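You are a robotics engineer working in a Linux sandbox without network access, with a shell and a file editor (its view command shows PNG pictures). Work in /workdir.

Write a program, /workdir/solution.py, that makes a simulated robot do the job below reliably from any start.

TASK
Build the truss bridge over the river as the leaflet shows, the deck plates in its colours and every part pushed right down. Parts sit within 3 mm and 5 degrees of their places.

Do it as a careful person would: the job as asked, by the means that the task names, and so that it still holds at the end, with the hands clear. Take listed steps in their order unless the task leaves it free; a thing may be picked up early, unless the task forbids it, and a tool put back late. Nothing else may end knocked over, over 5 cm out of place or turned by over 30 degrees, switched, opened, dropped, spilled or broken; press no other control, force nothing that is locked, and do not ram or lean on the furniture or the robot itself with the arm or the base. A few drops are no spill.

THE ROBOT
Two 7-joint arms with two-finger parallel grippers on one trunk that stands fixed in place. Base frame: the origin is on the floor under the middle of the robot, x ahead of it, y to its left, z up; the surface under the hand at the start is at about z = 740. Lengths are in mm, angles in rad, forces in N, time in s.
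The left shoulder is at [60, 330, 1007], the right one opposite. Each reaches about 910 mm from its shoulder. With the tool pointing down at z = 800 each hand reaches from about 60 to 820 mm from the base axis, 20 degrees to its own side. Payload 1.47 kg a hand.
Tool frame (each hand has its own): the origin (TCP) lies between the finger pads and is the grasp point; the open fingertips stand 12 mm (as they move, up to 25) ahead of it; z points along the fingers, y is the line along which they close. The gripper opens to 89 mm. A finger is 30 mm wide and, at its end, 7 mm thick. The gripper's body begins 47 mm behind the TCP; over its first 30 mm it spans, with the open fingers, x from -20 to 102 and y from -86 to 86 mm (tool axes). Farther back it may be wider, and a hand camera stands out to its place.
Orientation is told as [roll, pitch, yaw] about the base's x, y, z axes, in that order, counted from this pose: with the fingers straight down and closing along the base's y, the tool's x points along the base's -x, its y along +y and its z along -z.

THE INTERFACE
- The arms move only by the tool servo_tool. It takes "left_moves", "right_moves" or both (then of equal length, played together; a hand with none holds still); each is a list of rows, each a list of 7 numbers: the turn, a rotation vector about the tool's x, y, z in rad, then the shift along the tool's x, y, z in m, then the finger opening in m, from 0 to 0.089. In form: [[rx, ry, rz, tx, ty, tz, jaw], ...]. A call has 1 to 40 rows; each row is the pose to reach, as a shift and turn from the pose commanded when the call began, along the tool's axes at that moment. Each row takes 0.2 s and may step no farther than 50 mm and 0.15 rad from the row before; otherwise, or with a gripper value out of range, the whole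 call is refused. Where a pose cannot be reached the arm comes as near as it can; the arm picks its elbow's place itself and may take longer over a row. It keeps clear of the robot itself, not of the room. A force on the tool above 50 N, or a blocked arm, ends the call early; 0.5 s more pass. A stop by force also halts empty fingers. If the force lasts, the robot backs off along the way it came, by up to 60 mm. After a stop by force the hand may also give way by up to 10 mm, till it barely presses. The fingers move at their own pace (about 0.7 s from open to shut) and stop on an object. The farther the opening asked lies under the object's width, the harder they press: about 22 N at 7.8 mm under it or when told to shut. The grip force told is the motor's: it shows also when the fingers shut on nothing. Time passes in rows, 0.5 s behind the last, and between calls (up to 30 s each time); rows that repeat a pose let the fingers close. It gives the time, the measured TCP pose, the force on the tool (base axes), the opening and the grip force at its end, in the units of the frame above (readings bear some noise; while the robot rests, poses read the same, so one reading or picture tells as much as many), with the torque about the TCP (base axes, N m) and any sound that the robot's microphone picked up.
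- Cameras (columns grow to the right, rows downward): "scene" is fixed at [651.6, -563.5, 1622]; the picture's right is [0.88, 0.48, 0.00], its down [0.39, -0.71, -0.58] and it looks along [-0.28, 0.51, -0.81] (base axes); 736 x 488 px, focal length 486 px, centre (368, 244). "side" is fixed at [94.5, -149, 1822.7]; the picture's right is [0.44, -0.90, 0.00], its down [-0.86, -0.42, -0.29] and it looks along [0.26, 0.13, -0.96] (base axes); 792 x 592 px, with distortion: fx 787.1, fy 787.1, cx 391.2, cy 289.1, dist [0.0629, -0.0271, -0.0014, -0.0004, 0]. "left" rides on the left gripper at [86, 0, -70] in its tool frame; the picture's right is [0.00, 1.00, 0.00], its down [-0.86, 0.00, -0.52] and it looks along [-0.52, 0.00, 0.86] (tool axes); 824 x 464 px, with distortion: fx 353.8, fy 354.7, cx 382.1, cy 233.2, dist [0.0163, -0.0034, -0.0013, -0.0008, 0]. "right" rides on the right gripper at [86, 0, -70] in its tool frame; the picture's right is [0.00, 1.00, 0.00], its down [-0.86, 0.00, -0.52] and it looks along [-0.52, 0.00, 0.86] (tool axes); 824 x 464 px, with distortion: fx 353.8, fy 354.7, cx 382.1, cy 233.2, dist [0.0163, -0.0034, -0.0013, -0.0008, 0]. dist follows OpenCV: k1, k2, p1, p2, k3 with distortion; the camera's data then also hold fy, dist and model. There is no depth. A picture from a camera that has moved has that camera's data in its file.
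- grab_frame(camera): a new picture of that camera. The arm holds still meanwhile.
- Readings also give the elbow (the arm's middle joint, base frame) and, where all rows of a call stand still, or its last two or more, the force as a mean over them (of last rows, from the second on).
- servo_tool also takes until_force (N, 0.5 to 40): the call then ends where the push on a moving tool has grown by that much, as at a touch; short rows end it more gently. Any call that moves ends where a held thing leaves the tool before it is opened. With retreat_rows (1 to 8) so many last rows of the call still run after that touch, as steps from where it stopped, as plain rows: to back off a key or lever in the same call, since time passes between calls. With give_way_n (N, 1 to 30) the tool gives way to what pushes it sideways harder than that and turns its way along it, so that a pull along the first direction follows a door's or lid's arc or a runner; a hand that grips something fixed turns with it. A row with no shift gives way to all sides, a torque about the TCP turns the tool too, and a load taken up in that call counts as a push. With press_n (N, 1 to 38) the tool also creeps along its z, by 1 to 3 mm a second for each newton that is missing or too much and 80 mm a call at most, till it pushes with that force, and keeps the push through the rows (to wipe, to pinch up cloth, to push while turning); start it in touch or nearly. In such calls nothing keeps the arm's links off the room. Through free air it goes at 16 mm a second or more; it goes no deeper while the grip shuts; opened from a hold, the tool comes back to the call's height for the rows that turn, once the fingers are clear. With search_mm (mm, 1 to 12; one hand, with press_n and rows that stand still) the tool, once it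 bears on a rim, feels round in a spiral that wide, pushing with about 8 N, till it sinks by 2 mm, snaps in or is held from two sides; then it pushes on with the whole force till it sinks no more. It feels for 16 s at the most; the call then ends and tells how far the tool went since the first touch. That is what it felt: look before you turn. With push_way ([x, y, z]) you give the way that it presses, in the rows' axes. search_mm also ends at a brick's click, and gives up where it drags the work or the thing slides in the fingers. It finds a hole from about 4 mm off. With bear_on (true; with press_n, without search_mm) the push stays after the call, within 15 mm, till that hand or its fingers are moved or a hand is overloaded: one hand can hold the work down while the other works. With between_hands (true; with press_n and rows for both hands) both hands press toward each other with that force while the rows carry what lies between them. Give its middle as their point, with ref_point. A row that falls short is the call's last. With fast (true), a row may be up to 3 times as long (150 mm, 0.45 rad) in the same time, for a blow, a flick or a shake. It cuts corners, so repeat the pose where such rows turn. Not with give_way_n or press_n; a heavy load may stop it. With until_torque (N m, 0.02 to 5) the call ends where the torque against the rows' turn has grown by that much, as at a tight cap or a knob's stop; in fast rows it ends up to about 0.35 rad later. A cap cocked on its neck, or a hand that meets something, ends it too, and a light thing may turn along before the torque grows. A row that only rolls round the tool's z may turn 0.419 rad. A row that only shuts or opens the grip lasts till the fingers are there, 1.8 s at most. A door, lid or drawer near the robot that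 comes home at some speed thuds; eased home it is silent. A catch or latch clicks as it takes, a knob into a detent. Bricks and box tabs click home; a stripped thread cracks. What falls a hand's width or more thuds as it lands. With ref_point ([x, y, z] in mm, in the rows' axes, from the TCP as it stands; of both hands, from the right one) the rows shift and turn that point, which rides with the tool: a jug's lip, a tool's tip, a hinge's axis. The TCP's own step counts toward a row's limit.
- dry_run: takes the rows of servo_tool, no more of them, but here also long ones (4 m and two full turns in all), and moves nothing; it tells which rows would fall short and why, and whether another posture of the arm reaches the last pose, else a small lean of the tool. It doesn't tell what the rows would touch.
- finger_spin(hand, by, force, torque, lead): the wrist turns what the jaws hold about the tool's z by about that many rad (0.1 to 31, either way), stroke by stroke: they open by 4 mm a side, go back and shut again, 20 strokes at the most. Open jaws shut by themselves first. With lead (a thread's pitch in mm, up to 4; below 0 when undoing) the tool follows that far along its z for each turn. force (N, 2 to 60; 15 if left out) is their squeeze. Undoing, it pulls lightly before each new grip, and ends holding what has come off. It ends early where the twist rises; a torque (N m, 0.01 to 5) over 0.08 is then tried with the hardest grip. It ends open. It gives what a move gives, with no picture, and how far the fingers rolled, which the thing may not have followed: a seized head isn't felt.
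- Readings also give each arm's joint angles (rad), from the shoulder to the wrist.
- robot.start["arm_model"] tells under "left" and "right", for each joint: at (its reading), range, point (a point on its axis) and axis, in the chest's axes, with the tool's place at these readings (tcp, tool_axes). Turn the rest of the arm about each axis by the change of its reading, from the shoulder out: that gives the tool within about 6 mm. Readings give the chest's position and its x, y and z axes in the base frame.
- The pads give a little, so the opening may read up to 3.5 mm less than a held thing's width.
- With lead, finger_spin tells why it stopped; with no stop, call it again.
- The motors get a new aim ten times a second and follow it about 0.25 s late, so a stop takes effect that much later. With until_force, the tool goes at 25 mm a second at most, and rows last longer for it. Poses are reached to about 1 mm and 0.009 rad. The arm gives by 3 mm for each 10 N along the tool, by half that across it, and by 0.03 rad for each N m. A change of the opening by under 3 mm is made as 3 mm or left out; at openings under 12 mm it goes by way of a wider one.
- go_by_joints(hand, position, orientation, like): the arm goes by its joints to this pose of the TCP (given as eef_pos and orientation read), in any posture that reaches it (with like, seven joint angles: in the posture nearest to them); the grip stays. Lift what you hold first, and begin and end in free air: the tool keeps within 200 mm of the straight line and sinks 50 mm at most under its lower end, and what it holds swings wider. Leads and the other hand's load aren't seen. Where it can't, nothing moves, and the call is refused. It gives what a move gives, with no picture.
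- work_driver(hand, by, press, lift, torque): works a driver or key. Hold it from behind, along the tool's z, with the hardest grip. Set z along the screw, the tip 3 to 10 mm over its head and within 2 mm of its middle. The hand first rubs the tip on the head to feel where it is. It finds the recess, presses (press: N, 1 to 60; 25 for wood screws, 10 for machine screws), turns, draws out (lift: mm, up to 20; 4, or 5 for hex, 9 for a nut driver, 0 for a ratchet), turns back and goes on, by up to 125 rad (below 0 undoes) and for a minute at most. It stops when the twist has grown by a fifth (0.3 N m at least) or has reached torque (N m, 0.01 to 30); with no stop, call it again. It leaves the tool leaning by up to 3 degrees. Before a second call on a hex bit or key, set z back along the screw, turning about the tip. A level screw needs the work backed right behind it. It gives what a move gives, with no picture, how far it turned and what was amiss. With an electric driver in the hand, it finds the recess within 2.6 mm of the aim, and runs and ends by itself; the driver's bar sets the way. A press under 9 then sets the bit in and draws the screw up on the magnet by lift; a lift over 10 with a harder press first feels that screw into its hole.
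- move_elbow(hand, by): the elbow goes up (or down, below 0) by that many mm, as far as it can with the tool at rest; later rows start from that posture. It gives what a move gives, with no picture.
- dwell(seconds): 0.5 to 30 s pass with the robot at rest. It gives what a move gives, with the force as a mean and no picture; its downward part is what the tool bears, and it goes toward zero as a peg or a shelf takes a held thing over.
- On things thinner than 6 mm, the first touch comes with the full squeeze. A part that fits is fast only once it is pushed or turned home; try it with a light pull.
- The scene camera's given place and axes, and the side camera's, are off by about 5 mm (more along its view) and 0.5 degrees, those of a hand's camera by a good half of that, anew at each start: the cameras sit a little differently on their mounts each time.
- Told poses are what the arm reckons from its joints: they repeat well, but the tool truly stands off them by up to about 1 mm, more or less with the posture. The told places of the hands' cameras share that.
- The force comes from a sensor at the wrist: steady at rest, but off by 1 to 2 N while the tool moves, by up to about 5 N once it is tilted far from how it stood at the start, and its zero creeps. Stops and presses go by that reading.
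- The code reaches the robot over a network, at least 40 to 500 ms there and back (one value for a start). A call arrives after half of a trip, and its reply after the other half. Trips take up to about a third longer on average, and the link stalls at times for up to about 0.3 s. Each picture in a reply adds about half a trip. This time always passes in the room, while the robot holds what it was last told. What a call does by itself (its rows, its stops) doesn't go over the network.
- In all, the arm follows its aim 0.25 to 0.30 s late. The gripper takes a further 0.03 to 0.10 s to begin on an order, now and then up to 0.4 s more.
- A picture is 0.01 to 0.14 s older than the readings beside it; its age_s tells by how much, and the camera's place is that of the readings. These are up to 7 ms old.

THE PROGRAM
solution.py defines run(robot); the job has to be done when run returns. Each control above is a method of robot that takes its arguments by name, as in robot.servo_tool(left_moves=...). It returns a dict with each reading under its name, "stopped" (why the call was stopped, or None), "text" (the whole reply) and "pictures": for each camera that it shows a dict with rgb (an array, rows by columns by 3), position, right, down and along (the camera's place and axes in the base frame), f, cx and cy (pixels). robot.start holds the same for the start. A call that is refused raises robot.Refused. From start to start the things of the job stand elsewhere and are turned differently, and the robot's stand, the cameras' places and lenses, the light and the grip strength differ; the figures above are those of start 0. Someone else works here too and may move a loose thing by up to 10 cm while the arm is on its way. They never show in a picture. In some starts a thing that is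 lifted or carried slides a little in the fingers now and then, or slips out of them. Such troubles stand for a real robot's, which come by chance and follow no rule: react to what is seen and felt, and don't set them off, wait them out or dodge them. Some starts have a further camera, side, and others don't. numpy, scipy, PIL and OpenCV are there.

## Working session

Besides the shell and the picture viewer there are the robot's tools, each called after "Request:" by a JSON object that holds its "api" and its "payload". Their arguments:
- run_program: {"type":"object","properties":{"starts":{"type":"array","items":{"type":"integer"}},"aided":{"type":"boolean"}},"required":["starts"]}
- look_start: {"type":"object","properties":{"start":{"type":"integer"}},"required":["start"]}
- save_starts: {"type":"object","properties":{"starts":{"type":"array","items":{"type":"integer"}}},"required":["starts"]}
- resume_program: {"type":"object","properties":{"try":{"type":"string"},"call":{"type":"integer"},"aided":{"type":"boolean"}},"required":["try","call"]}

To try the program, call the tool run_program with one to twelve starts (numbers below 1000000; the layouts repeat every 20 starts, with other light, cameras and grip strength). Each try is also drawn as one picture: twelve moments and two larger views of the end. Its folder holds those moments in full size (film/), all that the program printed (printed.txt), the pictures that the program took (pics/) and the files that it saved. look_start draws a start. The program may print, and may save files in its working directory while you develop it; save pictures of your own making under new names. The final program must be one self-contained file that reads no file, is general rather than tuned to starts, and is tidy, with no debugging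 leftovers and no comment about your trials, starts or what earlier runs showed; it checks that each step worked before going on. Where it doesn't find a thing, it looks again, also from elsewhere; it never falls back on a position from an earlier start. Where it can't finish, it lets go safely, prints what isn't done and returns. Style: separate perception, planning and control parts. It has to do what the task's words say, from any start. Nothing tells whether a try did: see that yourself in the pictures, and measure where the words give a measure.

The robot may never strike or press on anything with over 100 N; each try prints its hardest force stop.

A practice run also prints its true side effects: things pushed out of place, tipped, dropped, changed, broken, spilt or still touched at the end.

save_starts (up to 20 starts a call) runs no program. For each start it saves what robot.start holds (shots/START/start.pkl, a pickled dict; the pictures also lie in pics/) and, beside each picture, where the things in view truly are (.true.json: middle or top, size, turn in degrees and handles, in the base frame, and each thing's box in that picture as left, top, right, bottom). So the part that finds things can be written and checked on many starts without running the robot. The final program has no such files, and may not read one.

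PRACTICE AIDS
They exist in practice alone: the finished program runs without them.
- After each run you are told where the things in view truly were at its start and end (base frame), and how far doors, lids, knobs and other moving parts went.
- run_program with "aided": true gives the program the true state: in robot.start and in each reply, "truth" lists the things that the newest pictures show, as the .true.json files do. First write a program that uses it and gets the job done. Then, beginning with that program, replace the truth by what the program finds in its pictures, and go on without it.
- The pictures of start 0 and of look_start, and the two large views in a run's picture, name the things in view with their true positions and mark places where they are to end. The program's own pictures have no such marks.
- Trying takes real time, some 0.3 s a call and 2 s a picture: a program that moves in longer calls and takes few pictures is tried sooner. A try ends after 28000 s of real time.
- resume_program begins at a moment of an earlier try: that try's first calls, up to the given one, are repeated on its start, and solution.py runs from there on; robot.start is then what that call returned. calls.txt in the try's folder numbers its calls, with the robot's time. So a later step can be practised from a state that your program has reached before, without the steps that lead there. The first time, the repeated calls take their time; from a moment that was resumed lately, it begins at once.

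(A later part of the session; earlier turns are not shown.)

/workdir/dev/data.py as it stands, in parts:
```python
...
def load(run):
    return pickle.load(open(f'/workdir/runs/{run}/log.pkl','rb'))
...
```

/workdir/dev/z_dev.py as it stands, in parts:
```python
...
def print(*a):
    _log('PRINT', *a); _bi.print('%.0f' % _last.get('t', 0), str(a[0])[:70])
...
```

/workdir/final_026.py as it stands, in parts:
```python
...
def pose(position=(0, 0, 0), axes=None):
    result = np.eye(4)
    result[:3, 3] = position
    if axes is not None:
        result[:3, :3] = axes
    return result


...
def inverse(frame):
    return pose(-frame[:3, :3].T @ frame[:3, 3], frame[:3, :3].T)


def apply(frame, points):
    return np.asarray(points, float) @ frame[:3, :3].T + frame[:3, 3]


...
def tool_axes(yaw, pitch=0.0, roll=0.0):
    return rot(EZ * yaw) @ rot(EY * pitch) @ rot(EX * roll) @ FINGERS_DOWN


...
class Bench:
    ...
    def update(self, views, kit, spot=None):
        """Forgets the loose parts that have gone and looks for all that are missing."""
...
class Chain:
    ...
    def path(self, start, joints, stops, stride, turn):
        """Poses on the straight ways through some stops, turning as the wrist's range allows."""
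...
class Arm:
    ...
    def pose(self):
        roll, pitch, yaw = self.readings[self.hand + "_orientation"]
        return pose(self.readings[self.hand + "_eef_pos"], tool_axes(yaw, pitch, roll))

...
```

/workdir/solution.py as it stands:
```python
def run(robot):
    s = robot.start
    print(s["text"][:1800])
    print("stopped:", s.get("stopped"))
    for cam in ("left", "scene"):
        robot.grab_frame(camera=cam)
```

```bash
cd /workdir && cp final_026.py solution.py; cat dev/z_dev.py; grep -n "def path" -A32 dev/c_kin.py; cat v/lg.sh
```

```text
# ---- development tracing (not part of the final program) ----
import pickle as _pk, time as _time, traceback as _tb, builtins as _bi
np.set_printoptions(precision=1, suppress=True, linewidth=200)
_out = None; _B = [None]; _last = {}; _calls = []; _states = []
def _log(*a):
    global _out
    if _out is None: _out = open(_OUT, 'w')
    _bi.print('%6.1f' % _last.get('t', 0), '#%d' % len(_calls), *a, file=_out, flush=True)
def print(*a):
    _log('PRINT', *a); _bi.print('%.0f' % _last.get('t', 0), str(a[0])[:70])
_OUT = 'out.txt'
_DROPS = {}
_armed = []; _dropped = []; _rng = []
def _arm_drop(s, move):
    if not _rng: _rng.append(np.random.default_rng(int(1000 * abs(s.arms['left'].cast[0] + s.arms['right'].seat[0, 3])) % 99991))
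    r, name = _rng[0], move.part.shape.name; _armed.clear()
    if r.random() < _DROPS.get(name, 0) and _dropped.count(name) < (2 if name in ('plate', 'tie') else 1): _armed.extend([0 if r.random() < 0.12 else 1, r.random(), name, move.width])
def _sabotage(k):
    if not _armed or not _B[0].held: return False
    key = [a for a in k if a.endswith('_moves')][0]; rows = k[key]
    if np.abs(np.array(rows)[:, :6]).max() < 1e-4: return False
    if _armed[0]: _armed[0] -= 1; return False
    cut = int(_armed[1] * len(rows)); wide = min(89, _armed[3] + 14) / 1000
    k[key] = rows[:cut] + [[*rows[min(cut + i, len(rows) - 1)][:6], wide] for i in (0, 1, 2)]
    k[key] = k[key][:40]; _log('DROP', _armed[2], cut, 'of', len(rows)); _dropped.append(_armed[2]); _armed.clear(); return True
class _Robot:
    def __init__(s, r): s.r = r; s.start = r.start; s.Refused = r.Refused
    def __getattr__(s, n):
        def call(**k):
            dropping = n == 'servo_tool' and _sabotage(k)
            try:
                rep = getattr(s.r, n)(**k)
                if dropping: rep['stopped'] = 'INJECTED: the held thing left the tool; the commanded pose is now the measured one'
            except s.Refused as e:
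                _calls.append((n, k, str(e))); _log('REFUSED', n, e); raise
            light = dict(rep); light['pictures'] = {c: {a: b for a, b in p.items() if a != 'rgb'} for c, p in (rep.get('pictures') or {}).items()}
            _calls.append((n, k, light)); _last.update(rep)
            if rep.get('stopped') and 'changed by as much' not in rep['stopped']: _log('   STOP', rep['stopped'][:150])
            for l in rep.get('text', '').split('\n'):
                if n != 'grab_frame' and l and not l.startswith(('left_', 'right_', 'chest', 't:', 'truth', 'stopped', 'stops so', 'left joints', 'right joints', 'head pan')): _log('   TXT', l[:170])
            return rep
        return call
_NAMES = {'base': 'river base', 'pier': 'bridge pier', 'girder': 'pegged girder', 'plate': 'deck plate', 'truss': 'side truss', 'tie': 'notched tie'}
def _centre(shape, frame):
    c = shape.solids.corners().reshape(-1, 3); return apply(frame, (c.min(0) + c.max(0)) / 2)
def _err(part, frame=None):
    frame = part.frame if frame is None else frame
    T = [t for t in _last.get('truth') or [] if t['name'] == _NAMES[part.shape.name]]
    c = _centre(part.shape, frame); s = '%s %s at %s tilt %.1f' % (part.tint, part.shape.name, c, np.degrees(np.arccos(np.clip(frame[2, 2], -1, 1))))
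    if T:
        t = min(T, key=lambda t: np.linalg.norm(t['centre'] - c)); s += ' | err %s truetilt %s' % (c - t['centre'], t['tilt'])
    return s
def _wrap(cls, name, after=None, before=None):
    old = getattr(cls, name)
    def new(self, *a, **k):
        if before: before(self, *a, **k)
        t0 = _time.process_time(); r = old(self, *a, **k); _last['cpu'] = _time.process_time() - t0
        if after: after(self, r, *a, **k)
        return r
    setattr(cls, name, new)
_cr = []
_credit = credit
def credit(*a, **k):
    c = _credit(*a, **k); _cr.append(c); return c
def _clear(*a, **k): _cr.clear()
def _best(): return '%.2f' % max(_cr, default=0)
def _snap(arm, view):
    b = _B[0]
    _states.append(dict(call=len(_calls), hand=arm.hand, seat=arm.seat, cast=arm.cast, tool=arm.pose, opening=arm.opening, site=b.bench and b.bench.site, leaflet=b.bench and (b.bench.leaflet.frames, b.bench.leaflet.halves),
                        held=b.held and (b.bench.parts.index(b.held[0]), b.held[1]),
                        slots=[(k.name, f) for k, f in b.bench.slots.values()] if b.bench else [], parts=[(p.shape.name, p.tint, p.frame, p.seated) for p in (b.bench.parts if b.bench else [])]))
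_wrap(Arm, 'look', _snap)
_wrap(Arm, 'raise_elbow', lambda s, r: np.abs(_last['j'] - s.joints).max() > 0.02 and _log('   elbow', np.round(_last['j'], 2).tolist(), np.round(s.joints, 2).tolist()), lambda s: _last.update(j=s.joints))
_wrap(Bench, 'confirm', lambda s, r, v, p, reach: _log('  confirm', r, _best(), _err(p)), _clear)
_wrap(Bench, 'follow', lambda s, r, v, p, *a: _log('  follow', r, _best(), _err(p)), _clear)
_wrap(Bench, 'follow_seated', lambda s, r, v, p, h: _log('   seated', _err(p)))
_wrap(Bench, 'candidates', lambda s, r, v, sh, t, th: _log('  candidates', sh.name, t, th is not None, '%.0fs' % _last['cpu'], [('%.2f' % c, p.frame[:3, 3].round().tolist()) for c, p in r[:6]]))
_wrap(Bench, 'update', lambda s, r, *a, **k: [_log('  known', _err(p)) for p in s.loose()])
_wrap(Builder, 'calibrate_camera', lambda s, r, arm, *a: _log('cal', arm.hand, r[:3, 3], arm.seat[:3, 3], (100 * arm.cast).round()))
_wrap(Builder, 'read_leaflet', lambda s, r, v: _log('leaflet', r, s.bench.leaflet.frames[0, :3, 3]))
_wrap(Builder, 'lower', lambda s, r, t: _log('  lowered', 'F', _last[s.arm.hand + '_wrist_force'], 'off', (s.arm.pose - t @ s.held[1])[:3, 3], np.degrees(rotvec(s.arm.pose[:3, :3] @ (t @ s.held[1])[:3, :3].T))))
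_wrap(Arm, 'press', lambda s, r, f, p, **k: _log('  pressed', k, s.pose[:3, 3] - _last['p0'], 'F', _last[s.hand + '_wrist_force']), lambda s, *a, **k: _last.update(p0=s.pose[:3, 3]))
_wrap(Builder, 'centre', lambda s, r, pl: _log('  centred', _last['d0'], s.arm.pose[:3, 3] - _last['p1'], 'F', _last[s.arm.hand + '_wrist_force']), lambda s, pl: _last.update(p1=s.arm.pose[:3, 3], d0=(s.bench.site @ pl.nominal - s.arm.pose @ inverse(s.held[1]))[:3, 3]))
_wrap(Place, 'seats_well', lambda s, r, f, *a: _log('  seats', r, [(apply(f @ s.turned_like(f), q) - apply(s.goal(), q)).round(1).tolist() for _, q in s.seats]))
def _move(s, m, *a):
    _log(type(m).__name__, m.hand, _err(m.part), 'pick', m.pick[:3, 3], m.pick[:3, 2].round(2).tolist(), 'jaw %.0f' % m.jaw, getattr(m, 'place', None) and m.place.name)
_wrap(Builder, 'approach', None, _move)
_wrap(Builder, 'pick_up', lambda s, r, m: _log('  picked', s.arm.opening, _last[s.arm.hand + '_finger_force'], 'to', m.target[:3, 3]))
_wrap(Builder, 'pick_up', None, _arm_drop)
_wrap(Builder, 'feel_height', lambda s, r, arm, site: _log('felt %.1f (seen %.1f)' % (r[2, 3], site[2, 3])))
_calibrate = calibrate
def calibrate(views, seat, frame):
    r = _calibrate(views, seat, frame); _log('support %.2f' % r[0]); return r
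_wrap(Builder, '__init__', lambda s, r, robot: _B.__setitem__(0, s))
_run = run
def run(robot):
    t0 = _time.process_time()
    try: _run(_Robot(robot))
    except Exception:
        _log(_tb.format_exc()); _bi.print(_tb.format_exc()[-600:])
    finally:
        _log('cpu %.0f' % (_time.process_time() - t0))
        if _OUT == 'out.txt':
            start = dict(robot.start); start['pictures'] = {}
            _pk.dump((start, _calls, _states), open('trace.pkl', 'wb'))
102:    def path(self, start, joints, stops, stride, turn):
103-        """Poses on the straight ways through some stops, turning as the wrist's range allows."""
104-        poses, wound = [start], self.wrist_turn(start, self.side * joints[6])
105-        for stop in stops:
106-            distance, angle = gap(poses[-1], stop)
107-            if distance < 0.01 and angle < 1e-4:
108-                continue
109-            posture = self.posture(stop) if angle > 0.2 or distance > 150 and angle > 1e-4 else None
110-            turns = wound, self.wrist_turn(stop, wound if posture is None else self.side * posture[6])
111-            count = int(np.ceil(max(distance / stride, abs(turns[1] - turns[0]) / turn / 2, 1)))
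112-            while True:
113-                leg = self.between((poses[-1], stop), turns, count)
114-                widest = max(gap(a, b)[1] for a, b in zip(leg, leg[1:]))
115-                if widest <= turn:
116-                    break
117-                count = int(count * widest / turn) + 1
118-            poses, wound = poses + leg[1:] + leg[-1:] * (stop is not stops[-1]), turns[1]
119-        return poses[1:] or [start]
#!/bin/bash
# lg.sh run pattern before after max
grep -v " known \|candidates\|   elbow" runs/$1/out.txt | grep -m ${5:-1} -B ${3:-10} -A ${4:-1} -e "$2" | sed 's/  */ /g; s/truetilt/tt/; s/stopped in row//; s/on the base//' | cut -c1-170
```

```bash
cd /workdir && sed -n 1,140p dev/r_bench.py; ls runs/025_start*/ | head -30; ls dev v
```

```text
class Part:
    def __init__(self, shape, tint, frame):
        self.shape, self.tint, self.frame = shape, tint, frame
        self.seated = self.stuck = False

    @property
    def solids(self):
        return self.shape.solids.moved(self.frame)


def mirrored(*spans):
    return Solids.spanning(*[(side * x0, side * x1, *rest) for x0, x1, *rest in spans
                             for side in (-1, 1)])


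class Bench:
    """What is known of the workplace.

    The site frame lies in the middle of the base, with x along the bridge and y away
    from the robot.
    """

    GROUNDS = Solids.spanning((-800, 800, -172, 800, -60, -18), (-380, 380, -130, 180, -18, -7),
                              (-160, 160, -55, 55, -7, 7))
    FITTINGS = mirrored(
        (142, 166, 56, 64, -7, 2), (142, 166, -64, -56, -7, 2),
        (161, 168, 38, 64, -7, 2), (161, 168, -64, -38, -7, 2),
        (217, 227, 64.5, 135.5, -7, 4), (242, 252, 64.5, 135.5, -7, 4),
        (217, 252, 64.5, 74, -7, 4), (217, 252, 126, 135.5, -7, 4),
        (87, 123, 92, 98.5, -7, 6), (87, 123, 107.5, 148.5, -7, 6), (87, 123, 157.5, 164, -7, 6))
    # Room is left for what belongs to the work at the neighbouring places of the table.
    NEIGHBOURS = Solids.spanning((-660, -449, 96, 332, -18, 23), (-660, -440, 366, 590, -18, 85),
                                 (476, 1000, 270, 336, -18, 108), (630, 1050, 380, 600, -18, 250))
    LEAFLET = Solids(pose(axes=PLAN_ON_LEAFLET[:3, :3]) @ pose((0, 153, -3)), (212, 155, 4)) + \
        Solids.spanning((-212, 212, 50, 195, 0, 90), (-212, 212, 100, 195, 90, 175),
                        (-212, 212, 150, 195, 175, 265))
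    RACK = [pose((0, y, 43.5)) for y in (103, 153)]
    # The credit needed to take a part for found, to go on believing in it, and to follow it.
    FOUND, STILL_THERE, FOLLOWED = 0.53, 0.45, 0.38

    def __init__(self, site):
        self.site = site
        self.grounds = self.GROUNDS.moved(site)
        self.fittings = (self.FITTINGS + self.NEIGHBOURS).moved(site)
        self.leaflet = Solids()
        self.slots = {k: (TRUSS, site @ slot) for k, slot in enumerate(self.RACK)}
        self.parts = [Part(shape, "wood", frame) for shape, frame in self.slots.values()]
        self.refuted = []

    @property
    def table(self):
        return self.site[2, 3] - 18

    def standing(self, *left_out):
        """Everything that stands on the table, board and base, but for some parts."""
        return sum((part.solids for part in self.parts if part not in left_out),
                   self.fittings + self.leaflet)

    def obstacles(self, *left_out):
        return self.grounds + self.standing(*left_out)

    def floors(self):
        """The level surfaces on which a loose part may lie, the lowest first."""
        decks = [part.solids[0].grown([0, 2, 9]) for part in self.parts
                 if part.seated and part.shape is GIRDER]
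        return sum(decks, self.grounds)

    def ground(self, view, pixels, height):
        """The points that the pixels show at a height over a floor; NaN out of the work area."""
        floors = self.floors()
        points = view.on_level(pixels, self.table + height)
        for level in floors.frames[1:, 2, 3] + floors.halves[1:, 2]:
            higher = view.on_level(pixels, level + height)
            above = floors.height(higher) > level - 1
            points[above] = higher[above]
        local = apply(inverse(self.site), points)
        points[(np.abs(local[:, :2] - [0, 170]) > [600, 345]).any(1)] = np.nan
        return points

    def slot_at(self, shape, frame):
        """The slot, in the rack or in the bridge, in which a part at that pose about stands."""
        return next((slot for kind, slot in self.slots.values() if kind is shape
                     and (np.abs(frame[:3, 3] - slot[:3, 3]) < [7, 7, 15]).all()
                     and frame[2, 2] > 0.95 and abs(frame[:3, 0] @ slot[:3, 0]) > 0.98), None)

    def free_slots(self, shape):
        return [slot for kind, slot in self.slots.values()
                if kind is shape and all(gap(part.frame, slot)[0] > 10 for part in self.parts)]

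    def laid_flat(self, shape, frame):
        """The nearest pose in which a part lies on one of its faces, or sits in its slot."""
        up, floors, slot = upper_face(frame), self.floors(), self.slot_at(shape, frame)
        floors = floors[floors.frames[:, 2, 3] < max(frame[2, 3], self.table)]
        level = max(floors.height(frame[None, :3, 3])[0], self.table)
        height = level - (shape.solids.corners() @ up).min() if slot is None else slot[2, 3]
        return pose([*frame[:2, 3], height], align(frame[:3, :3] @ up, EZ) @ frame[:3, :3])

    def slope(self, shape, frame):
        """The tilt (a rotation vector) that the ground under a part would give it."""
        points = apply(frame, grid(*[np.linspace(-0.5, 0.5, 7)] * 3) * (shape.size + 4))
        heights = np.maximum((self.grounds + self.fittings).height(points), self.table)
        terms = np.c_[points[:, :2] - frame[:2, 3], np.ones(len(points))]
        rise_x, rise_y, _ = np.linalg.lstsq(terms, heights, rcond=None)[0]
        return np.array([rise_y, -rise_x, 0])

    def locate(self, views, part, reach):
        """Fits a loose part, lying flat if the pictures allow it; gives its credit and pose."""
        shape, blockers, obstacles = part.shape, self.standing(part), self.obstacles(part)
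        reaches = (reach, reach * 2 // 3, 4, 3, 2, 2)

        def trial(start, spread, bonus, sunk):
            frame = fit(views, shape, start, spread, reaches, blockers, part.tint)
            slotted = self.slot_at(shape, frame) is not None
            room = 0 if slotted else shape.solids.moved(frame).clearance(obstacles)
            if not -sunk < room < 7 or np.isinf(self.grounds.height(frame[None, :3, 3])[0]):
                return 0.0, frame
            bonus += 0.02 * (frame[2, 2] > 0.7) - 0.02 * max(0, abs(room) - 2)
            return credit(views, shape, part.tint, frame, blockers) + bonus, frame

        flat, free = [5, 5, 0.05, 1e-4, 1e-4, 0.2], [5, 5, 3, 0.15, 0.15, 0.2]
        laid = self.laid_flat(shape, part.frame)
        trials = [trial(laid, flat, 0.04 if self.slot_at(shape, laid) is None else 0.08, 2.5)]
        slope = self.slope(shape, laid)
        if trials[0][0] < 0.7 or np.abs(slope).max() > 0.01:
            trials.append(trial(part.frame, free, 0, 9))
        if np.abs(slope).max() > 0.05:
            for gain in (0.8, 1.6):
                leaning = pose(laid[:3, 3], rot(gain * slope) @ laid[:3, :3])
                leaning[2, 3] -= min(0, shape.solids.moved(leaning).clearance(self.grounds))
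                trials.append(trial(leaning, free, 0, 9))
        return max(trials, key=lambda item: item[0])

    def rough_poses(self, views, shape, tint, spot):
        """Where the pictures may show a part, the likeliest first.

        Around a spot, if one is given, it may also lean on other parts or lie on them.
        """
        def possible(frame, slack):
runs/025_start460/:
calls.txt
film
film.png
out.txt
pics
printed.txt
solution.py
trace.pkl

runs/025_start463/:
calls.txt
film
film.png
out.txt
pics
printed.txt
solution.py
trace.pkl

runs/025_start464/:
calls.txt
film
film.png
out.txt
pics
printed.txt
solution.py
trace.pkl

dev:
a_geom.py
b_kit.py
b_shape.py
c_kin.py
d_ctl.py
data.py
e1.py
e2.py
e3.py
e4.py
e5.py
e6.py
e7.py
e_plan.py
g_build.py
p_view.py
q_find.py
r_bench.py
tr.py
xlib.py
xlib2.py
z_dev.py

v:
a.png
b.png
c.png
c1.py
c2.py
c3.py
c4.py
c5.py
c6.py
c_base.png
c_girder.png
c_leaf.png
c_leaf2.png
c_leaf3.png
c_leaf4.png
c_pier.png
c_pier2.png
c_plate.png
c_tie.png
c_truss.png
c_truss2.png
c_truss3.png
cal006.pkl
colours.pkl
cr.py
drops.py
ed1.py
ed2.py
ed3.py
ed4.py
ed5.py
fin.py
fp0.pkl
fp1.pkl
inhand0.pkl
inhand1.pkl
inhand2.pkl
inhand3.pkl
j1.py
j2.py
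j3.py
j4.py
k1.py
k1a.txt
k1b.txt
k2.py
k3.py
k4.py
k5.py
k6.py
k7.py
k8.py
k9.py
leaflets.pkl
lg.sh
m1.py
m2.py
m3.py
m4.py
m_left_0.png
m_left_12.png
m_left_16.png
m_left_4.png
m_left_8.png
m_right_0.png
m_right_12.png
m_right_16.png
m_right_4.png
m_right_8.png
m_scene_0.png
m_scene_12.png
m_scene_16.png
m_scene_4.png
m_scene_8.png
m_side_0.png
m_side_12.png
m_side_16.png
m_side_4.png
m_side_8.png
n1.py
n1a.txt
n1b.txt
n2.py
n2a.txt
n2b.txt
n3.py
n4.py
n5.py
n6.py
o0.txt
o1.txt
o6.txt
ortho.py
res.py
s0_left.png
s0_right.png
s0_scene.png
s0_side.png
s1.py
s2.py
s3.py
s4.py
s6_left.png
s6_right.png
s6_scene.png
s6_side.png
sub.py
sweep.py
t1.py
t2.py
t2_0.pkl
t2_1.pkl
t3.py
t4.py
t5.py
t6.py
t7.py
t8.py
t8a.txt
t8b.py
t8b.txt
t9.py
x_few.py
x_swing.py
x_truss.py
```

```bash
cd /workdir && export OMP_NUM_THREADS=1 OPENBLAS_NUM_THREADS=1 && cat > v/edge.py <<'E'
import sys, glob, pickle, numpy as np
sys.path.insert(0,'/workdir')
from final_026 import *
np.set_printoptions(precision=0, suppress=True, linewidth=200)
tot=near=0
for d in sorted(sum((glob.glob(f'runs/{r}_start*') for r in sys.argv[1:]),[])):
    start,calls,states=pickle.load(open(d+'/trace.pkl','rb'))
    site=[s['site'] for s in states if s['site'] is not None][0]; inv=inverse(site)
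    last=dict(start); out=[]
    for i,(n,k,rep) in enumerate(calls):
        if isinstance(rep,str): continue
        if n=='servo_tool':
            hand=[a for a in k if a.endswith('_moves')][0][:-6]
            rows=np.array(k[hand+'_moves'])
            if last[hand+'_finger_force']>10 and last[hand+'_opening']>3 and rows[0,6]==0:
                r,p,y=last[hand+'_orientation']; T=pose(last[hand+'_eef_pos'],tool_axes(y,p,r))
                P=apply(inv@T,np.vstack([[0,0,0],rows[:,3:6]*1000]))
                if np.linalg.norm(np.ptp(P[:,:2],axis=0))>30:
                    tot+=1
                    lo=P[:,1].min(); 
                    if lo<min(P[0,1],P[-1,1],-90)-8:
                        near+=1; st=[s for s in states if s['call']<=i and s['held']]
                        nm=st and st[-1]['parts'][st[-1]['held'][0]][0]
                        out.append((i+1,round(last[hand+'_opening']),P[0].round().tolist(),P[P[:,1].argmin()].round().tolist(),P[-1].round().tolist()))
        last.update(rep)
    for o in out: print(d[5:],*o)
print(tot,near)
E
python v/edge.py 024 025
```

```text
024_start441 109 46 [-1.0, -100.0, 48.0] [-1.0, -120.0, 80.0] [-1.0, 1.0, 102.0]
024_start441 174 50 [-335.0, -65.0, 47.0] [-201.0, -171.0, 97.0] [-68.0, 3.0, 115.0]
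024_start441 197 50 [344.0, -35.0, 50.0] [196.0, -156.0, 89.0] [66.0, -0.0, 113.0]
024_start442 93 46 [-1.0, -101.0, 48.0] [-1.0, -190.0, 80.0] [-1.0, 0.0, 102.0]
024_start442 112 42 [-335.0, 24.0, 49.0] [-177.0, -127.0, 96.0] [-21.0, 2.0, 114.0]
024_start442 178 50 [389.0, -31.0, 44.0] [233.0, -155.0, 87.0] [107.0, -28.0, 107.0]
024_start442 301 12 [-267.0, -51.0, 50.0] [-97.0, -167.0, 167.0] [75.0, -3.0, 171.0]
024_start444 141 46 [-1.0, -102.0, 48.0] [-0.0, -191.0, 80.0] [-1.0, -0.0, 102.0]
024_start444 162 50 [-375.0, 42.0, 49.0] [-197.0, -118.0, 98.0] [-20.0, 2.0, 116.0]
024_start444 183 50 [440.0, 13.0, 37.0] [231.0, -134.0, 93.0] [21.0, -0.0, 109.0]
024_start444 205 50 [-334.0, -65.0, 47.0] [-199.0, -173.0, 94.0] [-64.0, -1.0, 112.0]
024_start444 226 50 [360.0, -77.0, 50.0] [210.0, -175.0, 88.0] [79.0, 1.0, 113.0]
024_start444 328 12 [-180.0, -84.0, 52.0] [-228.0, -108.0, 61.0] [-267.0, -11.0, 61.0]
024_start445 120 42 [-301.0, 13.0, 49.0] [-151.0, -133.0, 98.0] [-21.0, 1.0, 115.0]
024_start445 204 50 [251.0, 23.0, 47.0] [185.0, -129.0, 94.0] [118.0, -1.0, 112.0]
024_start445 350 12 [-216.0, -64.0, 49.0] [-61.0, -172.0, 165.0] [76.0, -5.0, 171.0]
024_start446 153 46 [-0.0, -101.0, 52.0] [-1.0, -191.0, 84.0] [-1.0, -1.0, 106.0]
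024_start446 199 50 [-378.0, 29.0, 47.0] [-200.0, -125.0, 94.0] [-22.0, -0.0, 110.0]
024_start446 220 50 [-334.0, -65.0, 48.0] [-200.0, -173.0, 94.0] [-65.0, -1.0, 111.0]
024_start447 132 46 [-1.0, -102.0, 48.0] [0.0, -191.0, 81.0] [-1.0, -0.0, 103.0]
024_start447 151 50 [-334.0, 28.0, 48.0] [-175.0, -123.0, 96.0] [-20.0, 5.0, 113.0]
024_start447 191 50 [346.0, -48.0, 47.0] [198.0, -161.0, 94.0] [67.0, 2.0, 109.0]
024_start447 250 50 [-338.0, -84.0, 48.0] [-192.0, -180.0, 97.0] [-65.0, -1.0, 113.0]
024_start449 111 46 [0.0, -101.0, 48.0] [0.0, -190.0, 80.0] [0.0, 0.0, 101.0]
024_start449 175 50 [-259.0, 10.0, 47.0] [-150.0, -135.0, 95.0] [-59.0, 0.0, 111.0]
024_start449 215 50 [298.0, 30.0, 48.0] [198.0, -126.0, 87.0] [111.0, -1.0, 112.0]
024_start450 107 46 [-0.0, -100.0, 49.0] [-1.0, -190.0, 81.0] [-0.0, -0.0, 104.0]
024_start450 130 50 [-338.0, -2.0, 47.0] [-179.0, -141.0, 93.0] [-20.0, -0.0, 110.0]
024_start450 175 50 [-380.0, -93.0, 47.0] [-215.0, -184.0, 84.0] [-68.0, -0.0, 109.0]
024_start450 344 12 [242.0, -122.0, 52.0] [159.0, -135.0, 158.0] [75.0, -8.0, 176.0]
024_start451 95 46 [0.0, -102.0, 48.0] [-1.0, -191.0, 80.0] [2.0, -0.0, 101.0]
024_start451 154 50 [-317.0, -86.0, 48.0] [-192.0, -183.0, 85.0] [-66.0, -1.0, 112.0]
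024_start451 174 50 [390.0, -118.0, 47.0] [230.0, -199.0, 89.0] [72.0, -0.0, 112.0]
024_start455 122 46 [-1.0, -100.0, 48.0] [-2.0, -190.0, 79.0] [-1.0, -0.0, 102.0]
024_start455 144 50 [-301.0, -11.0, 47.0] [-163.0, -146.0, 93.0] [-24.0, -1.0, 112.0]
024_start455 166 50 [373.0, 8.0, 47.0] [198.0, -136.0, 94.0] [23.0, -1.0, 112.0]
024_start456 120 42 [-336.0, 22.0, 49.0] [-179.0, -129.0, 96.0] [-22.0, -1.0, 114.0]
024_start456 180 50 [-358.0, -82.0, 49.0] [-211.0, -180.0, 85.0] [-64.0, 2.0, 113.0]
024_start456 338 12 [210.0, -14.0, 116.0] [217.0, -116.0, 115.0] [225.0, -78.0, 56.0]
024_start459 142 46 [0.0, -100.0, 53.0] [1.0, -190.0, 84.0] [1.0, -0.0, 106.0]
024_start459 187 50 [-352.0, 11.0, 49.0] [-178.0, -135.0, 98.0] [-23.0, -1.0, 114.0]
024_start459 207 50 [-335.0, -65.0, 48.0] [-192.0, -172.0, 86.0] [-66.0, -3.0, 110.0]
024_start459 228 50 [345.0, -122.0, 47.0] [206.0, -132.0, 94.0] [67.0, -1.0, 112.0]
024_start459 248 50 [307.0, 51.0, 48.0] [200.0, -117.0, 90.0] [111.0, -1.0, 115.0]
025_start460 92 46 [1.0, -102.0, 47.0] [1.0, -191.0, 79.0] [-1.0, -1.0, 102.0]
025_start460 112 42 [-322.0, 37.0, 48.0] [-172.0, -121.0, 94.0] [-22.0, -0.0, 111.0]
025_start460 151 50 [232.0, -0.0, 48.0] [140.0, -139.0, 97.0] [66.0, 2.0, 112.0]
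025_start463 106 46 [-10.0, -97.0, 52.0] [-245.0, -208.0, 62.0] [-461.0, -42.0, 40.0]
025_start463 122 46 [-460.0, -40.0, 36.0] [-230.0, -161.0, 89.0] [2.0, -2.0, 101.0]
025_start463 166 50 [-335.0, 25.0, 47.0] [-179.0, -128.0, 94.0] [-24.0, -0.0, 112.0]
025_start463 185 50 [-319.0, -79.0, 48.0] [-193.0, -180.0, 84.0] [-67.0, -1.0, 111.0]
025_start463 221 50 [250.0, -30.0, 48.0] [156.0, -155.0, 94.0] [64.0, -0.0, 111.0]
025_start464 92 46 [0.0, -101.0, 48.0] [0.0, -190.0, 78.0] [1.0, 0.0, 100.0]
025_start464 111 50 [-377.0, 41.0, 48.0] [-199.0, -120.0, 96.0] [-22.0, -1.0, 113.0]
025_start464 132 50 [442.0, 13.0, 36.0] [233.0, -134.0, 94.0] [23.0, -1.0, 111.0]
025_start464 156 50 [-334.0, -66.0, 47.0] [-199.0, -172.0, 94.0] [-65.0, 1.0, 112.0]
025_start464 349 12 [305.0, -119.0, 53.0] [191.0, -128.0, 160.0] [76.0, 4.0, 178.0]
025_start466 150 46 [1.0, -100.0, 48.0] [1.0, -190.0, 80.0] [1.0, 1.0, 102.0]
025_start466 191 50 [-378.0, 29.0, 47.0] [-200.0, -125.0, 95.0] [-22.0, 1.0, 113.0]
025_start466 211 50 [-335.0, -65.0, 47.0] [-201.0, -173.0, 94.0] [-67.0, -2.0, 111.0]
025_start466 234 50 [444.0, -121.0, 37.0] [255.0, -131.0, 96.0] [66.0, -1.0, 114.0]
025_start468 94 46 [-0.0, -101.0, 47.0] [0.0, -121.0, 80.0] [0.0, -1.0, 102.0]
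025_start468 158 50 [-271.0, -29.0, 45.0] [-169.0, -154.0, 93.0] [-67.0, 0.0, 109.0]
025_start468 195 50 [251.0, -29.0, 47.0] [158.0, -154.0, 93.0] [65.0, 1.0, 110.0]
025_start468 215 50 [318.0, 52.0, 47.0] [214.0, -113.0, 84.0] [111.0, 1.0, 111.0]
025_start468 299 12 [-202.0, -88.0, 49.0] [-138.0, -113.0, 164.0] [-74.0, 2.0, 170.0]
025_start471 94 46 [0.0, -101.0, 47.0] [0.0, -190.0, 79.0] [-0.0, 0.0, 102.0]
025_start471 154 50 [-316.0, -85.0, 47.0] [-190.0, -181.0, 94.0] [-65.0, 3.0, 110.0]
025_start471 174 50 [391.0, -112.0, 47.0] [228.0, -195.0, 89.0] [66.0, 2.0, 112.0]
025_start472 101 46 [1.0, -102.0, 47.0] [1.0, -191.0, 78.0] [1.0, -0.0, 101.0]
025_start472 120 42 [-368.0, 2.0, 47.0] [-195.0, -139.0, 96.0] [-22.0, -0.0, 114.0]
025_start472 160 50 [280.0, -39.0, 47.0] [173.0, -160.0, 94.0] [65.0, -1.0, 111.0]
025_start472 182 50 [-337.0, -92.0, 48.0] [-193.0, -184.0, 88.0] [-66.0, -2.0, 113.0]
025_start473 116 50 [-358.0, -9.0, 48.0] [-186.0, -144.0, 96.0] [-15.0, 0.0, 113.0]
025_start473 157 50 [-371.0, -90.0, 48.0] [-209.0, -111.0, 96.0] [-65.0, 3.0, 112.0]
025_start473 200 50 [-311.0, 71.0, 47.0] [-208.0, -104.0, 84.0] [-108.0, 2.0, 110.0]
025_start473 221 50 [359.0, 7.0, 47.0] [225.0, -135.0, 87.0] [111.0, 2.0, 111.0]
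025_start474 112 42 [-350.0, 21.0, 50.0] [-175.0, -129.0, 99.0] [-21.0, 2.0, 115.0]
025_start474 152 50 [296.0, -76.0, 48.0] [173.0, -174.0, 96.0] [68.0, 1.0, 112.0]
025_start474 174 50 [-334.0, -64.0, 47.0] [-199.0, -171.0, 95.0] [-65.0, 3.0, 112.0]
025_start474 193 50 [-340.0, 86.0, 47.0] [-215.0, -100.0, 87.0] [-108.0, 1.0, 111.0]
025_start475 118 46 [-1.0, -100.0, 48.0] [-1.0, -190.0, 80.0] [-1.0, 0.0, 101.0]
025_start475 138 50 [-300.0, -11.0, 48.0] [-151.0, -144.0, 97.0] [-21.0, 1.0, 113.0]
025_start475 159 50 [375.0, 7.0, 46.0] [198.0, -137.0, 92.0] [21.0, -1.0, 107.0]
025_start475 220 50 [224.0, -48.0, 48.0] [159.0, -161.0, 88.0] [111.0, -1.0, 111.0]
025_start477 94 46 [0.0, -99.0, 53.0] [1.0, -189.0, 86.0] [0.0, 1.0, 108.0]
025_start477 156 50 [210.0, -12.0, 47.0] [138.0, -147.0, 94.0] [65.0, -1.0, 112.0]
025_start477 177 50 [-336.0, -63.0, 48.0] [-191.0, -169.0, 87.0] [-66.0, 1.0, 112.0]
025_start478 93 46 [1.0, -101.0, 48.0] [0.0, -190.0, 80.0] [1.0, 0.0, 102.0]
025_start478 113 42 [-361.0, 18.0, 49.0] [-192.0, -130.0, 96.0] [-22.0, 1.0, 114.0]
025_start478 153 50 [224.0, -101.0, 48.0] [144.0, -190.0, 94.0] [65.0, 1.0, 111.0]
025_start478 173 50 [-269.0, -75.0, 48.0] [-166.0, -177.0, 94.0] [-64.0, 0.0, 112.0]
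373 92
```

```bash
cd /workdir && cat v/drops.py | head -40; ls runs | sed 's/_start.*//' | uniq -c | tr '\n' ' '; grep -l "left the tool" runs/*/out.txt | wc -l; grep -c "left the tool" runs/*/out.txt | grep -v ":0" | tr '\n' ' '
```

```text
import sys; sys.path.insert(0,'/workdir/dev')
from tr import *
import re
for d in sorted(glob.glob(f'runs/{sys.argv[1]}_start*/trace.pkl')):
    run=d.split('/')[1]; T=Trace(run); site=T.bench(list(T.states)[-1]).site
    L=open(f'runs/{run}/out.txt').read().split('\n'); tag=''
    for i,l in enumerate(L):
        m=re.search(r'Move (\w+) (\w+) (\w+) at',l)
        if m: part=m.group(3)
        if ' DROP ' in l: tag=' '.join(l.split()[-3:])
        if 'left the tool' in l and 'STOP' in l:
            n=int(l.split()[1][1:]); name,kw,r=T.calls[n-1]; h='left' if 'left_moves' in kw else 'right'
            p=np.array(r[h+'_eef_pos']); best=None
            before=[t for m in [m for m in T.states if m<n][-6:] for t in T.truth(m)]
            for m in [m for m in T.states if m>n][:3]:
                for t in T.truth(m):
                    if part in t['name'] and not any(np.linalg.norm(np.subtract(t['centre'],u['centre']))<3 for u in before):
                        if best is None or np.linalg.norm(t['centre']-p)<np.linalg.norm(best['centre']-p): best=t
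            nx=[x for x in L[i+2:] if ' Move ' in x or 'PRINT' in x or ' Drag ' in x][0]
            loc=lambda q: apply(inverse(site),q).round().astype(int).tolist()
            print(run[-3:],f'#{n}',part,tag or 'REAL','tool',loc(p),'->',best and (loc(best['centre']),best['yaw'],best['tilt']),'| +%.0fs'%(float(nx.split()[0])-float(l.split()[0])),' '.join(nx.split()[2:6])); tag=''
      1 002       1 003       1 004       1 005      12 006       1 007      12 008       2 009      12 010       1 011      12 012      12 013       1 014       1 015       1 016      12 017       1 018       1 019       1 020      12 021      12 022      12 023      12 024      12 025      12 026       1 027 56
runs/008_start48/out.txt:1 runs/008_start57/out.txt:3 runs/008_start61/out.txt:1 runs/010_start102/out.txt:1 runs/010_start103/out.txt:1 runs/010_start104/out.txt:1 runs/010_start108/out.txt:1 runs/012_start114/out.txt:1 runs/012_start115/out.txt:2 runs/012_start119/out.txt:1 runs/012_start125/out.txt:1 runs/013_start200/out.txt:4 runs/013_start201/out.txt:4 runs/013_start202/out.txt:3 runs/013_start203/out.txt:3 runs/013_start204/out.txt:3 runs/013_start205/out.txt:5 runs/013_start208/out.txt:4 runs/013_start210/out.txt:1 runs/013_start212/out.txt:3 runs/013_start213/out.txt:4 runs/013_start217/out.txt:2 runs/013_start218/out.txt:6 runs/017_start303/out.txt:1 runs/017_start306/out.txt:5 runs/017_start307/out.txt:1 runs/017_start308/out.txt:3 runs/017_start309/out.txt:2 runs/017_start310/out.txt:3 runs/017_start311/out.txt:3 runs/017_start314/out.txt:4 runs/017_start315/out.txt:1 runs/017_start316/out.txt:3 runs/017_start319/out.txt:2 runs/021_start322/out.txt:4 runs/021_start324/out.txt:4 runs/021_start325/out.txt:3 runs/021_start326/out.txt:2 runs/021_start327/out.txt:2 runs/021_start328/out.txt:4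 runs/021_start329/out.txt:5 runs/021_start331/out.txt:3 runs/021_start334/out.txt:3 runs/021_start335/out.txt:2 runs/021_start336/out.txt:2 runs/021_start339/out.txt:2 runs/022_start411/out.txt:1 runs/022_start416/out.txt:1 runs/023_start421/out.txt:2 runs/023_start434/out.txt:1 runs/023_start435/out.txt:1 runs/024_start441/out.txt:1 runs/024_start447/out.txt:3 runs/024_start450/out.txt:1 runs/025_start464/out.txt:1 runs/025_start474/out.txt:1 
```

```bash
cd /workdir && export OMP_NUM_THREADS=1 OPENBLAS_NUM_THREADS=1 && cp final_026.py solution.py && for r in 013 017 021; do python v/drops.py $r 2>&1 | cut -c1-135; done
```

```text
200 #71 pier 20 of 23 tool [255, 75, 86] -> ([277, 84, 22], -92.0, 0) | +16s Move right wood pier
200 #105 girder REAL tool [0, -101, 48] -> None | +15s Move left wood girder
200 #139 plate 3 of 4 tool [-322, 40, 49] -> None | +22s Move left blue plate
200 #325 truss 0 of 11 tool [-3, 153, 188] -> None | +20s Move left wood truss
201 #90 girder 4 of 26 tool [0, -107, 97] -> ([2, -105, 2], -80.0, 0) | +14s Move left wood girder
201 #205 plate REAL tool [-315, 91, 140] -> ([-306, 118, -2], 24.0, 0) | +0s PRINT The part slipped
201 #219 plate 3 of 4 tool [-309, 123, 48] -> None | +15s Move left red plate
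201 #283 truss 7 of 11 tool [0, -30, 183] -> ([5, -125, -5], -92.0, 88) | +0s PRINT The part slipped
202 #113 plate 22 of 27 tool [-71, -39, 107] -> ([-107, -72, 6], 22.0, 18) | +19s Move right blue plate
202 #193 plate 3 of 4 tool [389, -33, 45] -> ([398, -34, -7], 91.0, 16) | +20s Move right yellow plate
202 #271 truss 6 of 11 tool [-1, -30, 182] -> ([-5, 62, 30], -90.0, 40) | +170s Move left wood truss
203 #247 truss 1 of 11 tool [0, 102, 185] -> None | +12s Move right wood truss
203 #321 tie 11 of 18 tool [108, 35, 172] -> ([112, 79, -1], -7.0, 90) | +16s Move left wood tie
203 #337 tie 1 of 4 tool [-218, -50, 50] -> None | +12s Move left wood tie
204 #237 truss 4 of 11 tool [0, 22, 185] -> None | +18s Move left wood truss
204 #318 tie 5 of 24 tool [-213, -82, 61] -> ([-254, -65, -1], 91.0, 90) | +13s Move left wood tie
204 #355 tie 17 of 29 tool [173, -55, 159] -> ([198, -87, -1], 7.0, 90) | +0s PRINT The part slipped
205 #51 pier 7 of 25 tool [-223, 117, 87] -> ([-263, 195, 6], 0.0, 100) | +14s Move left wood pier
205 #182 plate 14 of 26 tool [124, 50, 105] -> ([148, 79, 3], 1.0, 13) | +16s Move right blue plate
205 #301 truss 1 of 11 tool [-1, 103, 186] -> None | +20s Move left wood truss
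205 #354 tie 0 of 11 tool [-192, 84, 138] -> None | +13s Move left wood tie
205 #411 tie 4 of 23 tool [389, -97, 185] -> None | +0s PRINT The part slipped
208 #134 plate 8 of 20 tool [195, 41, 105] -> ([254, 96, 9], -24.0, 21) | +17s Move right blue plate
208 #296 truss 0 of 4 tool [0, 153, 109] -> ([1, 153, 46], -90.0, 0) | +26s Move right wood truss
208 #343 tie 18 of 19 tool [-77, 3, 173] -> ([-52, 3, 130], -89.0, 180) | +16s Move left wood tie
208 #359 tie 28 of 30 tool [-75, -1, 181] -> ([-72, -11, 133], -4.0, 90) | +11s Move right wood tie
210 #466 pier 12 of 17 tool [-105, -4, 124] -> ([-132, 23, 36], 103.0, 0) | +13s Move left wood pier
212 #91 girder 19 of 26 tool [0, -59, 101] -> ([-2, -94, 9], 26.0, 10) | +17s Move left wood girder
212 #170 plate 17 of 26 tool [135, -100, 100] -> ([141, -165, -2], -173.0, 26) | +14s Move right yellow plate
212 #205 plate 9 of 17 tool [118, -87, 102] -> ([145, -168, -753], 156.0, 0) | +0s PRINT The part slipped
213 #96 girder REAL tool [-2, 0, 88] -> ([-1, 0, 56], -89.0, 0) | +20s Move left wood girder
213 #218 plate 7 of 20 tool [-211, -105, 86] -> ([-252, -33, 14], 166.0, 0) | +16s Move left red plate
213 #318 tie 6 of 12 tool [-123, -15, 169] -> ([-186, -40, 1], -92.0, 0) | +0s PRINT The part slipped
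213 #335 tie 4 of 10 tool [-131, -33, 176] -> None | +0s PRINT The part slipped
217 #277 tie 2 of 12 tool [-205, -89, 159] -> None | +18s Move left wood tie
217 #296 tie 6 of 12 tool [-119, -29, 166] -> ([-250, -74, -1], -90.0, 90) | +15s Move left wood tie
218 #93 girder REAL tool [0, -85, 101] -> ([-2, -110, 6], 20.0, 11) | +16s Move left wood girder
218 #151 plate 18 of 23 tool [51, 4, 113] -> ([57, 63, 8], 0.0, 31) | +13s Move right blue plate
218 #243 plate 0 of 17 tool [-299, 131, 78] -> None | +14s Move left red plate
218 #348 truss 9 of 11 tool [0, -31, 157] -> ([2, -30, 81], -90.0, 0) | +18s Move left wood truss
218 #432 tie 10 of 26 tool [-137, 131, 171] -> ([-152, 127, 8], 12.0, 9) | +0s PRINT The part slipped
218 #447 tie 8 of 20 tool [-121, 73, 167] -> ([-159, 76, -1], -178.0, 90) | +11s Move left wood tie
303 #259 truss 3 of 11 tool [1, 49, 184] -> ([2, 104, 47], -89.0, 5) | +14s Move right wood truss
306 #127 pier 0 of 4 tool [-464, -60, 60] -> None | +17s Move left wood pier
306 #169 girder 17 of 27 tool [-1, -81, 102] -> ([-1, -110, 9], 9.0, 8) | +16s Move right wood girder
306 #343 truss 4 of 11 tool [1, 23, 184] -> ([4, 99, 52], -90.0, 0) | +0s PRINT The part slipped
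306 #399 tie 10 of 22 tool [-256, 5, 85] -> ([-263, 11, 1], 147.0, 0) | +14s Move left wood tie
306 #454 tie 3 of 4 tool [423, 114, 43] -> ([423, 122, -4], -163.0, 7) | +18s Move right wood tie
307 #109 girder 25 of 26 tool [-1, -20, 102] -> ([0, -42, 36], 63.0, 15) | +25s PRINT No part can
308 #242 plate 0 of 2 tool [64, 1, 111] -> None | +13s Move right yellow plate
308 #307 plate 17 of 20 tool [-112, 1, 111] -> ([-174, 18, 6], -91.0, 155) | +18s Move left red plate
308 #345 truss 5 of 11 tool [0, -4, 184] -> ([-4, 51, 36], -90.0, 23) | +0s PRINT The part slipped
309 #264 truss 9 of 11 tool [1, -31, 157] -> ([2, -32, 81], -90.0, 0) | +19s Move left wood truss
309 #348 tie 3 of 4 tool [255, -85, 49] -> None | +15s Move right wood tie
310 #136 plate REAL tool [267, 83, 101] -> ([292, 90, -2], 120.0, 0) | +16s Move right blue plate
310 #283 truss 1 of 11 tool [0, 153, 184] -> None | +13s Move right wood truss
310 #320 tie 17 of 21 tool [-321, -70, 66] -> ([-286, -80, 1], -31.0, 0) | +12s Move left wood tie
311 #196 plate 6 of 17 tool [210, 83, 104] -> ([283, 112, -2], 14.0, 0) | +15s Move right blue plate
311 #377 tie 13 of 25 tool [-200, 82, 162] -> ([-220, 100, 10], -81.0, 90) | +0s PRINT The part slipped
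311 #393 tie 15 of 17 tool [-225, 19, 75] -> ([-223, 45, 7], 0.0, 90) | +15s Move left wood tie
314 #204 plate 0 of 17 tool [-322, 89, 61] -> None | +15s Move left red plate
314 #262 truss 2 of 11 tool [0, 76, 186] -> ([0, 93, 45], -90.0, 13) | +13s Move right wood truss
314 #315 tie 5 of 12 tool [141, -42, 169] -> ([203, -81, 1], 114.0, 0) | +0s PRINT The part slipped
314 #332 tie 0 of 15 tool [203, -81, 135] -> None | +16s Move right wood tie
315 #51 pier REAL tool [-104, -2, 84] -> ([-108, 0, 30], 90.0, 10) | +12s Move left wood pier
316 #244 truss 9 of 11 tool [1, -32, 158] -> ([6, -94, 3], -91.0, 100) | +19s Move right wood truss
316 #372 tie 8 of 20 tool [236, -37, 84] -> ([227, -35, -1], 56.0, 90) | +19s Move right wood tie
316 #389 tie 17 of 21 tool [237, -22, 75] -> ([227, -34, 28], -6.0, 91) | +0s PRINT The part slipped
319 #99 pier 3 of 17 tool [-343, -47, 122] -> ([-457, 29, -2], -102.0, 90) | +16s Move left wood pier
319 #243 girder 23 of 26 tool [-2, -88, 102] -> ([3, -101, 33], -90.0, 0) | +0s PRINT The part slipped
322 #116 plate 11 of 28 tool [-195, -106, 92] -> ([-255, -63, 9], -7.0, 154) | +104s Move left blue plate
322 #218 plate REAL tool [320, -25, 91] -> ([346, -21, -2], 122.0, 0) | +17s Move right yellow plate
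322 #276 plate 9 of 25 tool [-280, 146, 74] -> ([-306, 147, -2], 93.0, 0) | +13s Move left red plate
322 #312 truss 5 of 11 tool [0, -4, 185] -> ([3, 51, 36], -90.0, 25) | +0s PRINT The part slipped
324 #274 truss 3 of 11 tool [-1, 104, 184] -> None | +0s PRINT The part slipped
324 #326 tie 6 of 12 tool [-123, -18, 168] -> ([-245, -21, -1], 66.0, 90) | +0s PRINT The part slipped
324 #340 tie REAL tool [-232, 20, 53] -> ([-246, -17, -1], 73.0, 90) | +14s Move left wood tie
324 #447 tie 16 of 20 tool [-219, -59, 63] -> ([-265, -28, -1], -34.0, 90) | +19s Move left wood tie
325 #72 pier 3 of 23 tool [374, 81, 87] -> ([450, 64, -2], -112.0, 90) | +15s Move right wood pier
325 #323 tie 7 of 11 tool [-76, 0, 179] -> ([-150, 35, 13], -140.0, 90) | +16s Move left wood tie
325 #398 tie 4 of 20 tool [-260, 6, 106] -> ([-274, 35, -1], 77.0, 90) | +21s Move left wood tie
326 #53 pier REAL tool [255, -22, 79] -> ([243, 1, 9], -1.0, 90) | +20s Move right wood pier
326 #230 plate 14 of 23 tool [-116, 10, 104] -> ([-171, 15, 13], 32.0, 3) | +20s Move left blue plate
327 #333 tie 18 of 27 tool [163, -12, 165] -> ([190, -8, 1], 91.0, 180) | +14s Drag right wood tie
327 #392 tie 13 of 17 tool [220, -61, 64] -> ([251, -36, -1], 37.0, 90) | +19s Move right wood tie
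328 #237 plate 19 of 20 tool [-110, -1, 112] -> ([-116, 0, 69], 89.0, 19) | +21s Move left red plate
328 #316 tie 14 of 19 tool [-83, -6, 172] -> ([-166, -134, -2], 180.0, 87) | +19s Move left wood tie
328 #363 tie 9 of 15 tool [230, -56, 68] -> ([255, -72, 1], 60.0, 0) | +20s Move right wood tie
328 #422 tie REAL tool [-269, 23, 94] -> ([-251, -5, -1], 126.0, 90) | +16s Move left wood tie
329 #51 pier REAL tool [323, 111, 87] -> ([336, 116, 22], 26.0, 0) | +17s Move right wood pier
329 #147 girder 6 of 26 tool [0, -111, 98] -> ([15, -142, -2], -90.0, 20) | +16s Move left wood girder
329 #307 plate REAL tool [-135, -17, 109] -> ([-186, -24, 8], 77.0, 148) | +13s Move left red plate
329 #344 truss 7 of 11 tool [0, -31, 184] -> ([7, 0, 70], -77.0, 90) | +19s Move right wood truss
329 #464 tie 8 of 18 tool [-139, -36, 176] -> ([-200, -50, 1], -90.0, 0) | +0s PRINT The part slipped
331 #160 plate REAL tool [-317, -83, 48] -> None | +17s Move left yellow plate
331 #287 truss 9 of 11 tool [0, -30, 157] -> ([-2, -32, 80], -90.0, 0) | +21s Move left wood truss
331 #389 tie 10 of 28 tool [332, -13, 148] -> ([360, 1, 0], -70.0, 0) | +0s PRINT The part slipped
334 #109 girder 1 of 26 tool [-47, -117, 97] -> None | +13s Move left wood girder
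334 #293 truss 9 of 11 tool [1, 31, 157] -> ([1, 31, 81], -90.0, 0) | +13s Move right wood truss
334 #438 tie 12 of 17 tool [1, -3, 179] -> ([-78, -10, 140], -78.0, 0) | +238s PRINT No part can
335 #115 girder 21 of 26 tool [1, -40, 101] -> ([5, -73, 13], 25.0, 11) | +19s Move left wood girder
335 #412 tie 5 of 24 tool [257, -124, 156] -> ([243, 183, -750], 143.0, 0) | +0s PRINT The part slipped
336 #372 tie 5 of 17 tool [233, -24, 68] -> ([223, -19, -1], -110.0, 90) | +15s Move right wood tie
336 #392 tie 9 of 25 tool [222, -78, 69] -> ([237, -57, -1], -59.0, 90) | +24s Move right wood tie
339 #125 pier 15 of 24 tool [-214, -5, 86] -> ([-271, 25, 9], -19.0, 90) | +18s Move left wood pier
339 #193 girder 14 of 26 tool [1, -111, 99] -> ([-94, -460, -703], -178.0, 0) | +196s PRINT No part can
```

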